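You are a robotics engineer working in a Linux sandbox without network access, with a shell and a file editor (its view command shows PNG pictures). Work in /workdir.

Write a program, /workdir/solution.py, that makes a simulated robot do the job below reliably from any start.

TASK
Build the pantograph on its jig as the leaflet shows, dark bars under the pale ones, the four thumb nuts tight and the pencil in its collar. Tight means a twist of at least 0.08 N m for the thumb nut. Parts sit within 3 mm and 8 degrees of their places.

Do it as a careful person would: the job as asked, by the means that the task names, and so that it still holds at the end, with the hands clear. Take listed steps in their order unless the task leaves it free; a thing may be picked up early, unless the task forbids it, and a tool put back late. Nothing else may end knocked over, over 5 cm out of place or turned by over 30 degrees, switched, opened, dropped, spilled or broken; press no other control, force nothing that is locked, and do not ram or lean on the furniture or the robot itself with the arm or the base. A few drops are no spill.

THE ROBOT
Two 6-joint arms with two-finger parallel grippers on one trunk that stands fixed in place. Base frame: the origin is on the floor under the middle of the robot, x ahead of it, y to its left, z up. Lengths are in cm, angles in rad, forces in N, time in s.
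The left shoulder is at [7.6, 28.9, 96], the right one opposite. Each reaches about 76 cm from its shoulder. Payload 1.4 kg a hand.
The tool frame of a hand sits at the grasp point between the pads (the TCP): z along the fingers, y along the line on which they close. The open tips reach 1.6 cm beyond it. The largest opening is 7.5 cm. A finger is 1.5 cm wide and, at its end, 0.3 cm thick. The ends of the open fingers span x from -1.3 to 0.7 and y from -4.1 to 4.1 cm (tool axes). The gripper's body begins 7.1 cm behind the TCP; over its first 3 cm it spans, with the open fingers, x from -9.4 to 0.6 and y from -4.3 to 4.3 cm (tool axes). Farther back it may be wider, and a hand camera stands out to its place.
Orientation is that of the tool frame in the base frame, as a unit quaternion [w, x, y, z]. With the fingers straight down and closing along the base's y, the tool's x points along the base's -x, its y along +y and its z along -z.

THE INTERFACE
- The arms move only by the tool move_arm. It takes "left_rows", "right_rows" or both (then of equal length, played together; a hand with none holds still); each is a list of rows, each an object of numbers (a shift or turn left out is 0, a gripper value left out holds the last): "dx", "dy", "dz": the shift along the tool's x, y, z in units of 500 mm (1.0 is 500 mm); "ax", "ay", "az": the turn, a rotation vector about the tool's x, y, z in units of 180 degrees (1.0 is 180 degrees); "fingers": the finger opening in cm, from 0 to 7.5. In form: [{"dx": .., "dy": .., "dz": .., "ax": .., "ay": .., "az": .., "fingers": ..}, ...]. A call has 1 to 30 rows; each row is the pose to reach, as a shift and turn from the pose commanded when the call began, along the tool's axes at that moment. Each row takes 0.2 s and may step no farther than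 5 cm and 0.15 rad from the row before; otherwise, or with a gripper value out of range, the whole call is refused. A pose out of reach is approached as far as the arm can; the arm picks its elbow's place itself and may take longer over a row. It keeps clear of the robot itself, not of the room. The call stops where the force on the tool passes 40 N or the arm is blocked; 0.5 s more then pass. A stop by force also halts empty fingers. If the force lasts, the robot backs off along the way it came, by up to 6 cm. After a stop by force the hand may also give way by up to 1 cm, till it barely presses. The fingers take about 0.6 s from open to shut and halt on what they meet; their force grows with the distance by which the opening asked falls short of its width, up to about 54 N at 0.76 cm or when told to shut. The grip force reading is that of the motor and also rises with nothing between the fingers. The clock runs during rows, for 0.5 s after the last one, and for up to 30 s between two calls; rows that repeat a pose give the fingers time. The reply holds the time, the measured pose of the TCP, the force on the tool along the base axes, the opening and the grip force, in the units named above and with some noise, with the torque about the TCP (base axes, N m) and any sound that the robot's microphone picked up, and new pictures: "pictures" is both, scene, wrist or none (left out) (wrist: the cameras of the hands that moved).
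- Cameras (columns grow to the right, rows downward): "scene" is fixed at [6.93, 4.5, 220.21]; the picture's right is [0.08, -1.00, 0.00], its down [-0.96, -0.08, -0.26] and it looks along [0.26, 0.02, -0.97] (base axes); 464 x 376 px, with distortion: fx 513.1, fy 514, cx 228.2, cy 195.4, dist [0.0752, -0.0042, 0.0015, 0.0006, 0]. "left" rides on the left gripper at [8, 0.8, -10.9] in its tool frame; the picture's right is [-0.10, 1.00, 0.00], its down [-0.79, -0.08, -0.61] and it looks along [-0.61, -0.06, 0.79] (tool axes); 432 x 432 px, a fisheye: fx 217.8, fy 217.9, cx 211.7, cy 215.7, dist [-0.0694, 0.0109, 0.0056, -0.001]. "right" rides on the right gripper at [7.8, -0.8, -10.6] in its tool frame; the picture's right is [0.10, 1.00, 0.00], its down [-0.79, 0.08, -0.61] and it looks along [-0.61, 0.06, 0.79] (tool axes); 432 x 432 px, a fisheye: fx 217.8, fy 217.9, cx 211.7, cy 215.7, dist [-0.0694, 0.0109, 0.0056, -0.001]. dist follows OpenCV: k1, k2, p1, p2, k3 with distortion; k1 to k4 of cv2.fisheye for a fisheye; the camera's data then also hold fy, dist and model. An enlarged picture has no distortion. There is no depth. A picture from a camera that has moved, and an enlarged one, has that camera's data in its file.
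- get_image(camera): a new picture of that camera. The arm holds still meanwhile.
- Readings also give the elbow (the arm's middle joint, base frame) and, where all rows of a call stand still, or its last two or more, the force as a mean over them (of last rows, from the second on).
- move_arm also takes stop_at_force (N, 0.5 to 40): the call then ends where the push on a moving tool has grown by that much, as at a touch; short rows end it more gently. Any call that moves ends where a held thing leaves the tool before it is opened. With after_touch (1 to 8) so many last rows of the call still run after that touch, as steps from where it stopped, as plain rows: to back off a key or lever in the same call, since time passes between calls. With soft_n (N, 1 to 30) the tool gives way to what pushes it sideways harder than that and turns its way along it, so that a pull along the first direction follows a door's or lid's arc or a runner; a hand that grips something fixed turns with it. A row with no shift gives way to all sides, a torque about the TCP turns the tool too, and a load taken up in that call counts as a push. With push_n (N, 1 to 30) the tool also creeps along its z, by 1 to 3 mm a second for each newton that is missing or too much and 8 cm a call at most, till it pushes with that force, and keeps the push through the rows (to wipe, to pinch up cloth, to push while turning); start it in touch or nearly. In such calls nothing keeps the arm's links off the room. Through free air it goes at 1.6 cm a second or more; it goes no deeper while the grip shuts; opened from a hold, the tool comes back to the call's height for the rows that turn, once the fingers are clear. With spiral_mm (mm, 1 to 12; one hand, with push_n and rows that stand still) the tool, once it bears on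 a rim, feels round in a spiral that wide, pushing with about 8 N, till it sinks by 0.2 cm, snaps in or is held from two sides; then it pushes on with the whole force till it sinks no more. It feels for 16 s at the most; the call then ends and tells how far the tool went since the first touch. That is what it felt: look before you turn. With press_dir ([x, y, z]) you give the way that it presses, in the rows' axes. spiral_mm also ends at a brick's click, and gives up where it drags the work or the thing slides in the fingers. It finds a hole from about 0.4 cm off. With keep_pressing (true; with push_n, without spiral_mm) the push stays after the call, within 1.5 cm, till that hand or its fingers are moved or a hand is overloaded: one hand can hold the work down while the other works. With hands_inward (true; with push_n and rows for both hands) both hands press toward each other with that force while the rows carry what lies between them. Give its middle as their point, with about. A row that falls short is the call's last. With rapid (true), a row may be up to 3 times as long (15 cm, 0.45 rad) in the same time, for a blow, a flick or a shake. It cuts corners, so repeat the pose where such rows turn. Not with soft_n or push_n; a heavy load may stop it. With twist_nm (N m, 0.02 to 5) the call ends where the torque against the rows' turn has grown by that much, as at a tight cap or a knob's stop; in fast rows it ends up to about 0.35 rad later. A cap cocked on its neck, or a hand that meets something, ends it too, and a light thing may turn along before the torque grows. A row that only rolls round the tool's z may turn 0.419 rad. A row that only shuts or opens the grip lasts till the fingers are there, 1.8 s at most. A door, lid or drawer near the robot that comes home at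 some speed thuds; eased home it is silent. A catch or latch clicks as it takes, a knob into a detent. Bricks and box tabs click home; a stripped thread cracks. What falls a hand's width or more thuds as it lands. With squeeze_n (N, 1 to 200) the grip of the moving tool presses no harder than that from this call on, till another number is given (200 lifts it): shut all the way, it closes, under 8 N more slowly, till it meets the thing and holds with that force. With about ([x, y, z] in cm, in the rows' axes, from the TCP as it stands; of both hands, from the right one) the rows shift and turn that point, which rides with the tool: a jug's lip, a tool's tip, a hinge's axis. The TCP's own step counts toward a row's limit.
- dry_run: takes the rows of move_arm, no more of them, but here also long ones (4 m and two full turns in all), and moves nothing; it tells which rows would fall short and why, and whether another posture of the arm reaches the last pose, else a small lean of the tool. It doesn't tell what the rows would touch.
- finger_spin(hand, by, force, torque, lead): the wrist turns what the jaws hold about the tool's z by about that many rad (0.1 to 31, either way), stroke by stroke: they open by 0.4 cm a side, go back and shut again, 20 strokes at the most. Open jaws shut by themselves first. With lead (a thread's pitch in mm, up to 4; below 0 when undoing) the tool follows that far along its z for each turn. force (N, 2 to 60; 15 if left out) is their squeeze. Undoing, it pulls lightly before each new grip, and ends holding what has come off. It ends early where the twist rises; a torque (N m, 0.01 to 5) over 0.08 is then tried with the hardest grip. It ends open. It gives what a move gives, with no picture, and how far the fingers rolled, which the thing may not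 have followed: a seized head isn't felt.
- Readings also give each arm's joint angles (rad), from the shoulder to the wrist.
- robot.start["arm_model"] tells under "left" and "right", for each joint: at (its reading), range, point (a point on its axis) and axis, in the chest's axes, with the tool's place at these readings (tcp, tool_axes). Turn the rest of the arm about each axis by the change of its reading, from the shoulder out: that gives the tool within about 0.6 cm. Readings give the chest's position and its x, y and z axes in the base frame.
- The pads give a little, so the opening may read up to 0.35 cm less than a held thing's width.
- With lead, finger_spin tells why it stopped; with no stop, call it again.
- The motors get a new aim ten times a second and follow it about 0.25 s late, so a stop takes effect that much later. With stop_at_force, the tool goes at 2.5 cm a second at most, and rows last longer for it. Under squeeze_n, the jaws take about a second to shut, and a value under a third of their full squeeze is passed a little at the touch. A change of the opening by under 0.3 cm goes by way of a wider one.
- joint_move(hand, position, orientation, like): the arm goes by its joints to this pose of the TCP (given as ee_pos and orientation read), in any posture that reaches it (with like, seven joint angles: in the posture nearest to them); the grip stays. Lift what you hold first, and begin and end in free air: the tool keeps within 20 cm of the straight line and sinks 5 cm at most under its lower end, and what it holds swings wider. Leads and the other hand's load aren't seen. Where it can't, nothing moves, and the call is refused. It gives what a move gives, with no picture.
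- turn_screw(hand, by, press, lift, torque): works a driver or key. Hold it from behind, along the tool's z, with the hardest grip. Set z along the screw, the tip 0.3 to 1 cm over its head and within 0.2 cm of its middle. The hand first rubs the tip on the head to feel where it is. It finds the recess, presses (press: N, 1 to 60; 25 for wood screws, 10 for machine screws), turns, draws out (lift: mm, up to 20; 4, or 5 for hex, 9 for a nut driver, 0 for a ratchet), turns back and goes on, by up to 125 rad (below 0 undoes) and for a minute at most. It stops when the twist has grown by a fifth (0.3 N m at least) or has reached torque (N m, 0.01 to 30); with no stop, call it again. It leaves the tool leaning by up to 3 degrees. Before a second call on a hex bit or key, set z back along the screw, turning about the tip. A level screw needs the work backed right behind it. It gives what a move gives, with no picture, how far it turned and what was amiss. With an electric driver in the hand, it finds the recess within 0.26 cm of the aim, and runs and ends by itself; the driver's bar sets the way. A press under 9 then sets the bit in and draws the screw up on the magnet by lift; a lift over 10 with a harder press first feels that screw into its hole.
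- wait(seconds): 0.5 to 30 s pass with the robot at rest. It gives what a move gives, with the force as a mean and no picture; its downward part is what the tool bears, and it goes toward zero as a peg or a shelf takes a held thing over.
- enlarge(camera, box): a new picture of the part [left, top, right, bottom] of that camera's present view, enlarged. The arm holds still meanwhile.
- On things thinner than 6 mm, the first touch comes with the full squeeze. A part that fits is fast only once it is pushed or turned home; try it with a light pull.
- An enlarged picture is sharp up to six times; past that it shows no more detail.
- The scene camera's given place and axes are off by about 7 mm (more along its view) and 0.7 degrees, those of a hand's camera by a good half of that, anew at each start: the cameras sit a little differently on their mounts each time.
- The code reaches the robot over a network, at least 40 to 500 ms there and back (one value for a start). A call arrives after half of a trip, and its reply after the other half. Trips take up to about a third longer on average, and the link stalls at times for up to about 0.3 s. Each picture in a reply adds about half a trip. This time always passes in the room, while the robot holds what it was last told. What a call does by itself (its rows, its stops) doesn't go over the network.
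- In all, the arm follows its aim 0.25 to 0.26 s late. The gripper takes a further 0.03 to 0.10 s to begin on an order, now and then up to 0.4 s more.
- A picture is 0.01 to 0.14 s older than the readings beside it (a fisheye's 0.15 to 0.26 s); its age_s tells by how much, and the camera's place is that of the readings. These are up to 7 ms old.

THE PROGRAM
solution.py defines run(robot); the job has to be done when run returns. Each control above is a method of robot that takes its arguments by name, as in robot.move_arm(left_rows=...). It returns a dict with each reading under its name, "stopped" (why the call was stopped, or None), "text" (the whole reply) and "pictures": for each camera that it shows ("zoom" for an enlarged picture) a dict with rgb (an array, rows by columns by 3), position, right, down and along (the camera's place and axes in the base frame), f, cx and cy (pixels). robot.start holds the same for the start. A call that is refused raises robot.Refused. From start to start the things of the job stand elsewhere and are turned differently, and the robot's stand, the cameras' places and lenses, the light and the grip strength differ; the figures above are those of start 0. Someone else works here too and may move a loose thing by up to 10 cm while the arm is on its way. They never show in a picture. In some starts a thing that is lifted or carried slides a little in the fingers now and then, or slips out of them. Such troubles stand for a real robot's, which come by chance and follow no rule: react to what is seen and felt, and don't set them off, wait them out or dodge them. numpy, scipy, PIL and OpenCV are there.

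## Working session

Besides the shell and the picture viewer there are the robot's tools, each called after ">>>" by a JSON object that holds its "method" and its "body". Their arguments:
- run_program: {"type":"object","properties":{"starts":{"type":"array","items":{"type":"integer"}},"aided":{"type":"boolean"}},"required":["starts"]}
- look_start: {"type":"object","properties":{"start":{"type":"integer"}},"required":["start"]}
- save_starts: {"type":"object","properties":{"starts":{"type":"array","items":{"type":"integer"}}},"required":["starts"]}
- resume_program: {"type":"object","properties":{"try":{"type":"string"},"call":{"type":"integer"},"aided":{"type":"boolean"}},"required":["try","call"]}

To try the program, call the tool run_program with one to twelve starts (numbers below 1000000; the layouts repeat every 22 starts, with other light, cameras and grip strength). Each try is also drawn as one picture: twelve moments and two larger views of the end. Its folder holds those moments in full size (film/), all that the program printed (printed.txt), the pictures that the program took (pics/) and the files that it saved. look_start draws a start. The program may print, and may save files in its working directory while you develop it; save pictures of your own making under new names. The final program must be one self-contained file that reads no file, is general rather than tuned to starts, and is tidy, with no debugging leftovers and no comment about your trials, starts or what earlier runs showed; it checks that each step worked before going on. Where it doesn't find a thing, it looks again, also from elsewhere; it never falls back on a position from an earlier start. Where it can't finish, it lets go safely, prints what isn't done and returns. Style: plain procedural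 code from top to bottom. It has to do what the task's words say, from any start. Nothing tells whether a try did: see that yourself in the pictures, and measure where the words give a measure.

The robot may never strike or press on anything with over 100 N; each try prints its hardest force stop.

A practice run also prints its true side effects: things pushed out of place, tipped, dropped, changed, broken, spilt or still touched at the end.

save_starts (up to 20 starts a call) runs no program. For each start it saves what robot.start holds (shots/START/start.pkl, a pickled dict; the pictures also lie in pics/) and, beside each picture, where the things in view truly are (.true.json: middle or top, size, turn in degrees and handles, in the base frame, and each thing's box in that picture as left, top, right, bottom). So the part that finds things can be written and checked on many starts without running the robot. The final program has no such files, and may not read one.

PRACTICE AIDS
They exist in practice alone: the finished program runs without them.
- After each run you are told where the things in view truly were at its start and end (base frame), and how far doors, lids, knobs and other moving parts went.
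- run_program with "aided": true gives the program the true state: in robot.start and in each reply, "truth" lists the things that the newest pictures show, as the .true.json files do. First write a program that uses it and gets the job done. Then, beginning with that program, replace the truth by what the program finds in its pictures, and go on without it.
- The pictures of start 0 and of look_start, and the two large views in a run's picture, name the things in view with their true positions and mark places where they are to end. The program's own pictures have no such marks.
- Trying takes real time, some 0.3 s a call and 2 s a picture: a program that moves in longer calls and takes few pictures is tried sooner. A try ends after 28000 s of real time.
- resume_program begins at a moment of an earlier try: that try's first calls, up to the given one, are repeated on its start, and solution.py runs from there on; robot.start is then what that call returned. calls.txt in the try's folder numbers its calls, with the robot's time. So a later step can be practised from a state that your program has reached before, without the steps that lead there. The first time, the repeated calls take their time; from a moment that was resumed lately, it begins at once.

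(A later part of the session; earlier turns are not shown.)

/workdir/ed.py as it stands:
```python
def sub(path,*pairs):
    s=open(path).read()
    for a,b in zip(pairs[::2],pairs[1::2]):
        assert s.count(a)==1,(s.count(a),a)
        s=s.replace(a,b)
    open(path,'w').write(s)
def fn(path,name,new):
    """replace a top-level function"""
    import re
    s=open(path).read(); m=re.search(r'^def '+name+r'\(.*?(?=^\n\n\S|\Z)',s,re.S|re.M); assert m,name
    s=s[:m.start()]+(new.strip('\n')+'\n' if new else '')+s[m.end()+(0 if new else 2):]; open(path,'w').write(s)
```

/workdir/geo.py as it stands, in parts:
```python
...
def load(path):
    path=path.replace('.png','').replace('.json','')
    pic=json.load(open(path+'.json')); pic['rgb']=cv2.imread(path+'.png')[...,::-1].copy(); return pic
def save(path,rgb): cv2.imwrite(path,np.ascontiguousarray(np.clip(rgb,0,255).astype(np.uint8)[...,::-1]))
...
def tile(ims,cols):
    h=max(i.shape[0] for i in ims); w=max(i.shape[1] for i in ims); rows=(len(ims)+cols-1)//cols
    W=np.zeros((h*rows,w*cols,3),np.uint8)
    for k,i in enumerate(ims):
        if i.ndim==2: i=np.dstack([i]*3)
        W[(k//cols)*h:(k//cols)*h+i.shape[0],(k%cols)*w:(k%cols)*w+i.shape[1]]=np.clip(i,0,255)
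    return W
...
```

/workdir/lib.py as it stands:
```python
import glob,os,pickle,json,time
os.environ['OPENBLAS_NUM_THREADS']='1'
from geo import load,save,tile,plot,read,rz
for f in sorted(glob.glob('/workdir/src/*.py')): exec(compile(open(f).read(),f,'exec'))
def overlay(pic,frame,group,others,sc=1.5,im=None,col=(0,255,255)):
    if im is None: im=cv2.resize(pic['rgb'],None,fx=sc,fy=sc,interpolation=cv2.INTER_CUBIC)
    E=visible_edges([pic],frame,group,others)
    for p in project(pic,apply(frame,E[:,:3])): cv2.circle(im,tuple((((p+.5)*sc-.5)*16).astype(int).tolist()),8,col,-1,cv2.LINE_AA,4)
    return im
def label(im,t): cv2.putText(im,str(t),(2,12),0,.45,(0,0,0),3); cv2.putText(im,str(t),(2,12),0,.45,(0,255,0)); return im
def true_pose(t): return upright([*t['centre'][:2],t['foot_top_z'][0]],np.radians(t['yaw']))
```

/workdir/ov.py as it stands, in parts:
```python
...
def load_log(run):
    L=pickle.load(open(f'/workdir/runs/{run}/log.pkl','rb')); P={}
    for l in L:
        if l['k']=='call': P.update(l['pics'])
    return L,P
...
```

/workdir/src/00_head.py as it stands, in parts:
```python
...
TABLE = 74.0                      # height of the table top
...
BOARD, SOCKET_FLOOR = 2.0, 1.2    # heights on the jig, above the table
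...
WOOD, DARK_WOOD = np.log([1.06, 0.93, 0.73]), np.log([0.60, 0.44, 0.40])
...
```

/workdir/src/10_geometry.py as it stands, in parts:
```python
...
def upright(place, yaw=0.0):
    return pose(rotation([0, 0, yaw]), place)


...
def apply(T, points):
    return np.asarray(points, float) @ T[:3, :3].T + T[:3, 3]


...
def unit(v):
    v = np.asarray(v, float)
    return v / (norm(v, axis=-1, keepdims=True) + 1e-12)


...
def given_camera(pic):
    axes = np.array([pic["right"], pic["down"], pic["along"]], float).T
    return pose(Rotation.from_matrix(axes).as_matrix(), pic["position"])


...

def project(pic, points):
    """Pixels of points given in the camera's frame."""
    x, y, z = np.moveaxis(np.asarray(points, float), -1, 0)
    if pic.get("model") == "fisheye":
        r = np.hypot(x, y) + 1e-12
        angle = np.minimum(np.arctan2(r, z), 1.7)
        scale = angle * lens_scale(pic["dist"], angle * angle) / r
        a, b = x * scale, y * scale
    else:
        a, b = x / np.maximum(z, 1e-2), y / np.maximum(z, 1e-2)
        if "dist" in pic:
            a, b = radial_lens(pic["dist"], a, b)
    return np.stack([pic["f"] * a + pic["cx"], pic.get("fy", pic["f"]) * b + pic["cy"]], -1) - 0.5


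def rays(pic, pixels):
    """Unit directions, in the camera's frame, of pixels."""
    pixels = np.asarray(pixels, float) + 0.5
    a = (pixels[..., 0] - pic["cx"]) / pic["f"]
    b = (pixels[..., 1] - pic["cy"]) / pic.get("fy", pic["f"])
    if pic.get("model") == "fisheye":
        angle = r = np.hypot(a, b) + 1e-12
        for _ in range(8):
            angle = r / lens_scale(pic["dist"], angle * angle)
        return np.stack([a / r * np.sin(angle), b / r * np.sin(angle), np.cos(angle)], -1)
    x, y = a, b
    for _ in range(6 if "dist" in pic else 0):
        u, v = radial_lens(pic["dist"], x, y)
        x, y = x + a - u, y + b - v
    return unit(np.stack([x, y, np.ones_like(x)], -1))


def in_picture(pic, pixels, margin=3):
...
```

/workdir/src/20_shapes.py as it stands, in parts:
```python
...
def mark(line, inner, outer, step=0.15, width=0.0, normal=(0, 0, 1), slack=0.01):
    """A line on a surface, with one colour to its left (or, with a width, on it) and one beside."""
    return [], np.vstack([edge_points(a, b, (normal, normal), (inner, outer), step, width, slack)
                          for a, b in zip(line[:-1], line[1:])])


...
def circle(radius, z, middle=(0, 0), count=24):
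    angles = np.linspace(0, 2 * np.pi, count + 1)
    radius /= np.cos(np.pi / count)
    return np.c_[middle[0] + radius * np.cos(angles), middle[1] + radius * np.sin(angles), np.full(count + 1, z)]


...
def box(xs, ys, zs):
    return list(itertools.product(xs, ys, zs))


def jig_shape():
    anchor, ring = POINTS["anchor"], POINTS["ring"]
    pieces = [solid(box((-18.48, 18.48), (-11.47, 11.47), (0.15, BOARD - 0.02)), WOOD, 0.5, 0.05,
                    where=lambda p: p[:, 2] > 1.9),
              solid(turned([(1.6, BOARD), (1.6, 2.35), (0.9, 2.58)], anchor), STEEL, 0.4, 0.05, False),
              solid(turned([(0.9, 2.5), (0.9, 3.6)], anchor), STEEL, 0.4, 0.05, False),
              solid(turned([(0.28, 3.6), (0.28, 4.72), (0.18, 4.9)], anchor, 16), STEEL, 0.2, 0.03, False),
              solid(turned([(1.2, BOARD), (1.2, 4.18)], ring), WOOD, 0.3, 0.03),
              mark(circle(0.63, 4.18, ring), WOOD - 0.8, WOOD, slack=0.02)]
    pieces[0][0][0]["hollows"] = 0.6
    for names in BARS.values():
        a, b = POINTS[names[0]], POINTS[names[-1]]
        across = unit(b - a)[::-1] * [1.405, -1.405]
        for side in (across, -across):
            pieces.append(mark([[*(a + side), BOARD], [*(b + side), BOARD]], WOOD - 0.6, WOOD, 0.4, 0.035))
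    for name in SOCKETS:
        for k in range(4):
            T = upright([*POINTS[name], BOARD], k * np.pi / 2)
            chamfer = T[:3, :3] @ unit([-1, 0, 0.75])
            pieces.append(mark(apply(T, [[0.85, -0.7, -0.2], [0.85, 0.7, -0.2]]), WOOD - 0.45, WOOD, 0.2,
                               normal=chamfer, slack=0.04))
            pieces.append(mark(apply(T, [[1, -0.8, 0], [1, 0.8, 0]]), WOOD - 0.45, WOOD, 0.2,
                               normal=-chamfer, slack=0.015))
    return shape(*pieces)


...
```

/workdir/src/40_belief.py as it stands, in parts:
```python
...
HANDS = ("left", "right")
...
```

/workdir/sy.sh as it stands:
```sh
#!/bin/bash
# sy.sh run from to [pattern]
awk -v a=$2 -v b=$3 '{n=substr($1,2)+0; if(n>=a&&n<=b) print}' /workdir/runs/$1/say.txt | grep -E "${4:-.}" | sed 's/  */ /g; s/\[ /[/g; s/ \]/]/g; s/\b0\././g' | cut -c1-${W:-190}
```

```bash
cd /workdir; cat > t14.py <<'E'
from ov import *
np.set_printoptions(suppress=True,precision=2,linewidth=200)
L,P=load_log('011_start15'); S={l['n']:l for l in L if l['k']=='send'}
for l in L:
    if l['k']=='call' and 'out of reach' in l['r']['text']:
        print(l['n'],[x for x in l['r']['text'].split('\n') if 'reach' in x][0][:420])
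        if l['n'] in S: A=np.array([a[0] for a in S[l['n']]['aims']]); print('    ',A.min(0),A.max(0),np.degrees(A[-1]-S[l['n']]['q']))
s=pickle.load(open('shots/0/start.pkl','rb')); print(s['arm_model']['right']['range'])
E
python3 t14.py | head -24; python3 t14.py | tail -1;  W=260 ./sy.sh 011_start5 312 447 'turned' | cut -c1-250;  W=260 ./sy.sh 011_start15 312 520 'turned|strokes' | cut -c1-250 | head
```

```text
699 left hand out of reach, approached as far as the arm can: row 7 (row 7: joint 6 at its end (1 is at the shoulder); short by 0.2 cm and 0.122 rad)
     [-0.57  0.89  1.    0.97  1.4  -1.9 ] [-0.46  1.01  1.14  1.13  1.72  1.8 ] [-1.05 -0.95  2.01  9.03  4.32  5.12]
701 left hand out of reach, approached as far as the arm can: row 1 (row 1: joint 6 at its end (1 is at the shoulder); short by 1.1 cm and 0.052 rad)
     [-0.49  0.92  1.1   0.97  1.36 -1.97] [-0.47  0.92  1.1   1.17  1.45 -1.91] [-1.06 -0.8   0.47 11.25  4.93  5.25]
702 left hand out of reach, approached as far as the arm can: row 1 (row 1: joint 6 at its end (1 is at the shoulder); short by 1.1 cm and 0.052 rad)
     [-0.49  0.91  1.11  0.98  1.37 -1.99] [-0.47  0.91  1.11  1.17  1.45 -1.89] [-1.12 -0.87  0.53 11.63  5.26  6.18]
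703 left hand out of reach, approached as far as the arm can: row 1 (row 1: joint 6 at its end (1 is at the shoulder); short by 1.5 cm and 0.087 rad)
     [-0.49  0.91  1.11  0.98  1.37 -1.99] [-0.47  0.91  1.11  1.18  1.46 -1.89] [-1.28 -0.88  0.36 12.27  5.47  6.46]
705 left hand out of reach, approached as far as the arm can: row 1 (row 1: joint 6 at its end (1 is at the shoulder); short by 1.8 cm and 0.087 rad)
709 left hand out of reach, approached as far as the arm can: row 5 (row 5: joint 6 at its end (1 is at the shoulder); short by 0.2 cm and 0.052 rad)
710 left hand out of reach, approached as far as the arm can: row 1 (row 1: joint 6 at its end (1 is at the shoulder); short by 0.6 cm and 0.122 rad)
712 left hand out of reach, approached as far as the arm can: row 9 (row 9: joint 6 at its end (1 is at the shoulder); short by 0.2 cm and 0.052 rad)
713 left hand out of reach, approached as far as the arm can: row 1 (row 1: joint 6 at its end (1 is at the shoulder); short by 0.5 cm and 0.14 rad)
717 left hand out of reach, approached as far as the arm can: row 10 (row 10: the arm is stretched; short by 0.8 cm and 0.0 rad)
718 left hand out of reach, approached as far as the arm can: row 2 (row 2: the arm can't take that pose from this posture; short by 1.8 cm and 0.035 rad)
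     [-0.4  -0.12  0.55  0.79  1.31  0.04] [0.49 0.99 2.01 1.26 1.55 0.07] [ 51.66 -67.98  97.32  10.8    1.65 -45.5 ]
745 left hand out of reach, approached as far as the arm can: row 3 (row 3: the arm would meet the other arm; short by 2.1 cm and 0.07 rad)
[[-2.58309, 3.01942], [-1.53589, 2.05949], [0.0, 0.0], [0.03491, 3.05433], [-1.53589, 1.53589], [0.03491, 3.10669], [-2.05949, 2.05949]]
[[-2.58309, 3.01942], [-1.53589, 2.05949], [0.0, 0.0], [0.03491, 3.05433], [-1.53589, 1.53589], [0.03491, 3.10669], [-2.05949, 2.05949]]
[325 541s] turned [-.01 .04 -.16 -. . -.] lag [.1 -.9 .6 -. -.3 .1] F [3.4 -.4 -.3] w 2.13 [.0, .01, -.01] 8.8 ([54.2, 27.0], [75.2, 79.7], -93.0, 0) []
[334 569s] turned [.07 .05 -.12 -. -. -.] lag [.1 -.7 .1 .5 -.3 .1] F [3.7 -.1 -.1] w 2.13 [.0, .01, -.02] 14.5 ([54.2, 27.0], [75.2, 79.7], -93.0, 0) []
[343 597s] turned [.12 .11 -.12 . -. -.] lag [.1 -.9 .3 .3 -.1 .1] F [3.6 -1.1 .3] w 2.13 [-.02, .0, .0] 14.3 ([54.2, 27.0], [75.2, 79.8], -93.0, 0) []
[353 626s] turned [.08 .4 .06 . -. .01] lag [-. -.9 .7 -.2 -. .5] F [4.9 -1.2 2.2] w 2.13 [-.01, .04, .03] 13.9 ([54.2, 27.0], [75.2, 79.8], -93.0, 1) []
[362 654s] turned [-.01 .12 -.03 . -. .] lag [.1 -.6 -.1 .5 -.1 .6] F [3. -.6 1.] w 2.13 [-.01, .03, .04] 14.3 ([54.2, 27.0], [75.2, 79.8], -93.0, 1) []
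[371 681s] turned [.12 .09 -.08 . -.01 .] lag [.1 -.7 .1 .6 -.2 .3] F [4.1 -1. -.1] w 2.11 [-.02, .02, .06] 13.5 ([54.2, 27.0], [75.2, 79.8], -93.0, 0) []
[381 711s] turned [-.01 .23 .13 .01 -. .] lag [.1 -.4 -. .2 .1 .4] F [5.5 . 3.] w 2.08 [-.01, .04, .04] 13.5 ([54.2, 27.0], [75.2, 79.8], -93.0, 1) []
[391 740s] turned [.03 .15 -.01 .01 -. -.] lag [.2 -.7 .1 .2 . .2] F [5.2 -.6 1.1] w 2.08 [.02, -.03, .03] 14.2 ([54.2, 27.0], [75.2, 79.7], -93.0, 0) []
[400 768s] turned [.13 .31 -.1 .01 -. .] lag [.1 -.9 .4 .3 .2 .3] F [2.8 -.1 -.8] w 2.0 [.04, .05, .03] 12.7 ([54.2, 27.0], [75.2, 79.7], -93.0, 0) []
[409 796s] turned [-.02 .09 -.01 -. . .02] lag [.1 -.8 .5 -.1 -.4 1.4] F [.9 -1. -1.2] w 2.08 [.01, .05, .2] 11.9 ([54.2, 27.1], [75.2, 79.8], -95.0, 1) []
[418 824s] turned [-.01 .15 -.05 -. -. .01] lag [. -.7 .2 .2 -.5 .9] F [1.7 -1.1 .4] w 2.08 [.02, .01, .18] 11.2 ([54.2, 27.1], [75.2, 79.8], -95.0, 2) []
[430 858s] turned [-.05 .05 .07 -. -. .02] lag [.1 -.5 .1 .3 -.4 1.3] F [3.7 -.8 .3] w 2.08 [-.01, .02, .18] 11.6 ([54.2, 27.0], [75.2, 79.8], -95.0, 1) []
[442 891s] turned [-.01 .1 .02 -. -. .02] lag [.1 -.6 .1 .5 -.4 1.3] F [4.5 -1.2 1.3] w 2.08 [-.01, .03, .19] 11.5 ([54.2, 27.1], [75.2, 79.8], -95.0, 2) []
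[361 580s] strokes left [46. 22.423 -65.577]
[369 598s] turned [.16 .17 -.16 . -.01 .01] lag [.2 1. -.9 .9 .7 .6] F [-3.2 1.1 .7] w 1.99 [.05, -.05, .02] 10.9 ([62.9, 7.0], [75.8, 78.0], .0, 82) []
[374 614s] turned [.3 .09 .02 -. -.01 .] lag [.1 .8 -.3 .8 .5 .3] F [1.7 -.6 .6] w .0 [-.02, -.01, .01] 12.9 ([62.8, 7.0], [76.0, 77.6], 4.0, 89) []
[379 629s] turned [.39 -. .05 -. -.01 .] lag [.2 .4 .4 .6 .5 .4] F [.3 .7 .3] w .0 [.01, -.01, .03] 14.0 ([62.8, 7.0], [76.0, 77.6], 15.0, 89) []
[385 645s] turned [-.04 -.02 -.07 -. -. -.] lag [.2 1.4 -1.6 1.2 .2 .4] F [-5.8 1.6 -.6] w .0 [-.03, -.02, .04] 43.2 ([62.9, 7.0], [76.0, 77.6], 4.0, 90) []
[390 660s] turned [.24 .1 .26 -. -.01 .] lag [.1 1.1 -.4 .7 .4 .4] F [-6.3 2.1 -.4] w .0 [.01, -.02, .06] .5 ([62.9, 7.0], [76.0, 77.6], 5.0, 90) []
[395 676s] turned [.18 .11 -.01 . -. .] lag [.1 .8 -.3 .6 .5 .5] F [-4.1 1.4 .5] w .0 [.0, -.05, .04] 4.3 ([62.9, 7.0], [76.0, 77.6], 4.0, 89) []
[400 691s] turned [.1 .05 -.06 . -.01 .] lag [.2 1.1 -1. 1.1 .6 .4] F [-3.5 1. -.1] w .0 [.03, .01, .01] 39.1 ([62.8, 7.0], [76.0, 77.6], 15.0, 90) []
[405 709s] turned [.06 .1 .17 . -.01 .] lag [.2 1.3 -.9 .7 .7 .4] F [-5.3 1.6 .7] w .0 [.01, -.01, .08] 43.9 ([62.9, 7.0], [76.0, 77.6], 6.0, 90) []
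[410 724s] turned [.33 .03 .05 . -.01 .] lag [.2 .3 .7 .2 .7 .3] F [3.3 -.3 .3] w 1.95 [.05, .03, .03] 13.0 ([62.9, 7.0], [76.0, 77.6], 23.0, 90) []
```

```bash
cd /workdir; python3 - <<'E'
from ed import *
sub('src/10_geometry.py','''    return np.stack([pic["f"] * a + pic["cx"], pic.get("fy", pic["f"]) * b + pic["cy"]], -1) - 0.5''','''    return np.stack([pic["f"] * a, pic.get("fy", pic["f"]) * b], -1) + lens_middle(pic)''',
'''    pixels = np.asarray(pixels, float) + 0.5
    a = (pixels[..., 0] - pic["cx"]) / pic["f"]
    b = (pixels[..., 1] - pic["cy"]) / pic.get("fy", pic["f"])
''','''    a, b = np.moveaxis((pixels - lens_middle(pic)) / [pic["f"], pic.get("fy", pic["f"])], -1, 0)
''','''def project(pic, points):''','''def lens_middle(pic):
    """cx and cy count from the picture's corner, and a fisheye's picture lies a trifle off its enlargements."""
    return np.array([pic["cx"], pic["cy"]]) - ([0.7, 0.6] if pic.get("model") == "fisheye" else 0.5)


def project(pic, points):''')
sub('src/20_shapes.py','''        across = unit(b - a)[::-1] * [1.405, -1.405]
        for side in (across, -across):
            pieces.append(mark([[*(a + side), BOARD], [*(b + side), BOARD]], WOOD - 0.6, WOOD, 0.4, 0.035))
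''','''        end = apply(upright((0, 0, 0), np.arctan2(*(a - b)[::-1]) - np.pi / 2), circle(1.393, 0))[:13]
        outline = np.r_[[*a, BOARD] + end, [*b, BOARD] - end, [*a, BOARD] + end[:1]]
        pieces.append(mark(outline, WOOD - 0.6, WOOD, 0.4, 0.035))
''')
E
cat > t15.py <<'E'
from ov import *
np.set_printoptions(suppress=True,precision=2,linewidth=200)
import collections
ims=[]
for n in [0,2,5,7,9,11,13,15,16,18,19,21]:
    s=pickle.load(open(f'shots/{n}/start.pkl','rb'))
    for h in HANDS: ims.append(label(cv2.resize(s['pictures'][h]['rgb'][:300],None,fx=.62,fy=.62,interpolation=cv2.INTER_AREA),f'{n}{h[0]}'))
save('tmp/a.png',tile(ims,6))
E
python3 t15.py
```

```text
(no output)
```

View /workdir/tmp/a.png

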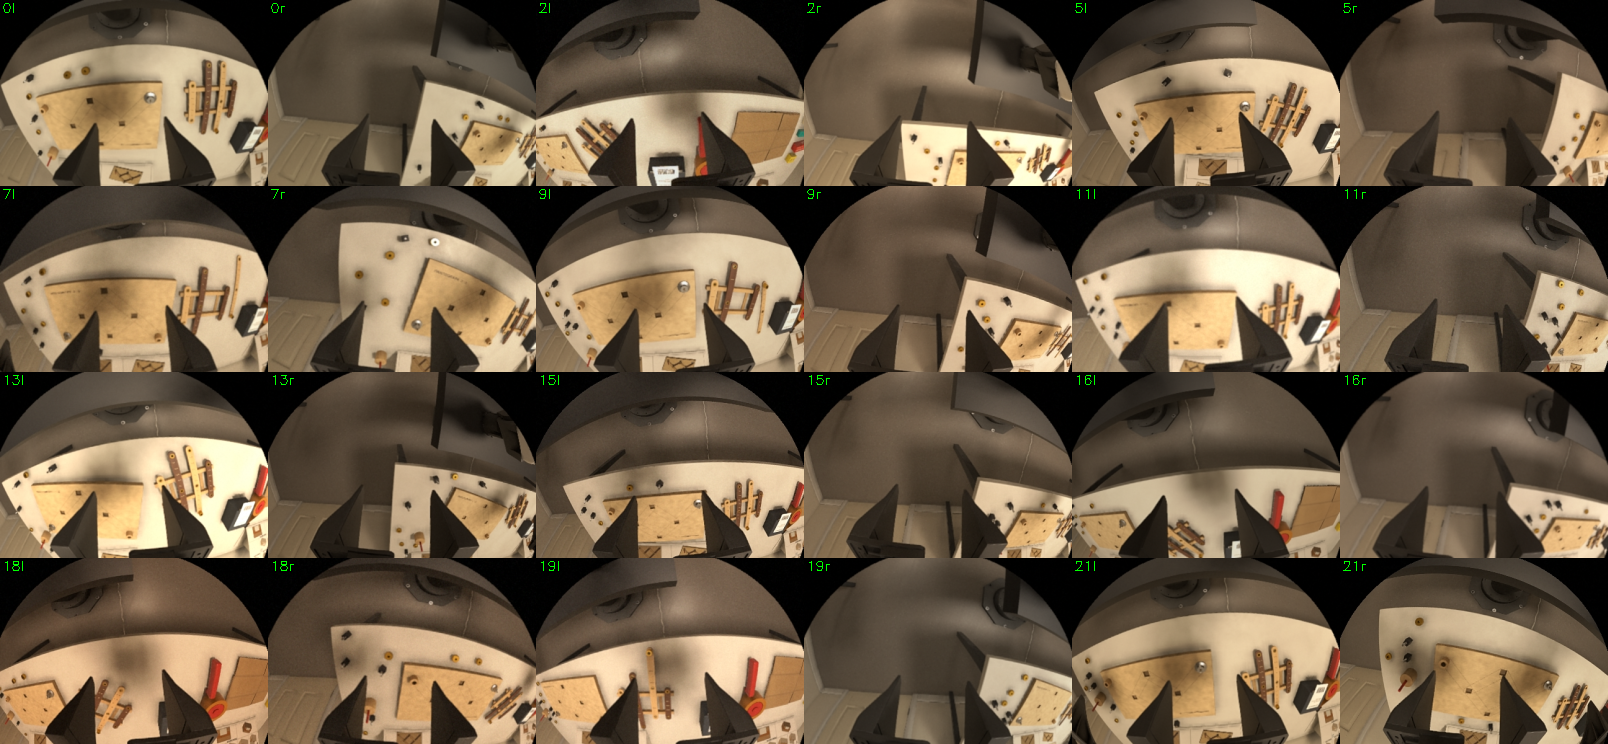

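```bash
cd /workdir; cat > t16.py <<'E'
from ov import *
def ramp(x,a,b): return np.clip((x-a)/(b-a),0,1)
def materials(pic, eye):
    logs = np.log(pic["rgb"] + np.float32(10))
    pixels = project(pic, apply(inv(eye), box(np.arange(22, 70, 0.7), np.arange(-60, 61, 0.7), [TABLE])))
    seen = logs[tuple(pixels[in_picture(pic, pixels)].astype(int).T[::-1])]
    table = np.median(seen[seen[:, 2] > np.percentile(seen[:, 2], 97) - 0.3], 0)
    red, green, blue = np.moveaxis(logs - table, 2, 0)
    light, warmth, yellow = (red + green + blue) / 3, red - blue, 2 * green - red - blue
    return dict(table=ramp(warmth, 0.25, 0.12) * ramp(light, -0.65, -0.45),
                wood=ramp(warmth, 0.12, 0.25) * ramp(red, -0.8, -0.5) * ramp(yellow, -0.15, -0.03),
                dark=ramp(warmth, 0.1, 0.25) * ramp(light, -0.35, -0.55) * ramp(yellow, 0.05, -0.08),
                black=ramp(light, -0.6, -0.9) * ramp(warmth, 0.4, 0.2),
                brass=ramp(warmth, 0.55, 0.8) * ramp(yellow, -0.05, 0.15),
                red=ramp(warmth, 0.3, 0.6) * ramp(yellow, -0.25, -0.45))
ims=[]
for n in [0,2,5,7,9,11,13,15,16,18,19,21]:
    s=pickle.load(open(f'shots/{n}/start.pkl','rb'))
    for h in HANDS:
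        if h=='right' and n not in (2,7,18,21): continue
        p=s['pictures'][h]; m=materials(p,given_camera(p)); im=np.zeros((432,432,3))
        for k,c in dict(table=(90,90,90),black=(0,0,255),wood=(200,170,100),dark=(200,0,200),brass=(0,255,0),red=(255,0,0)).items(): im+=m[k][...,None]*(np.array(c)-im)
        ims.append(label(im[40:300,:].astype(np.uint8).copy(),f'{n}{h[0]}'))
save('tmp/a.png',tile(ims,4))
E
python3 t16.py
```

```text
(no output)
```

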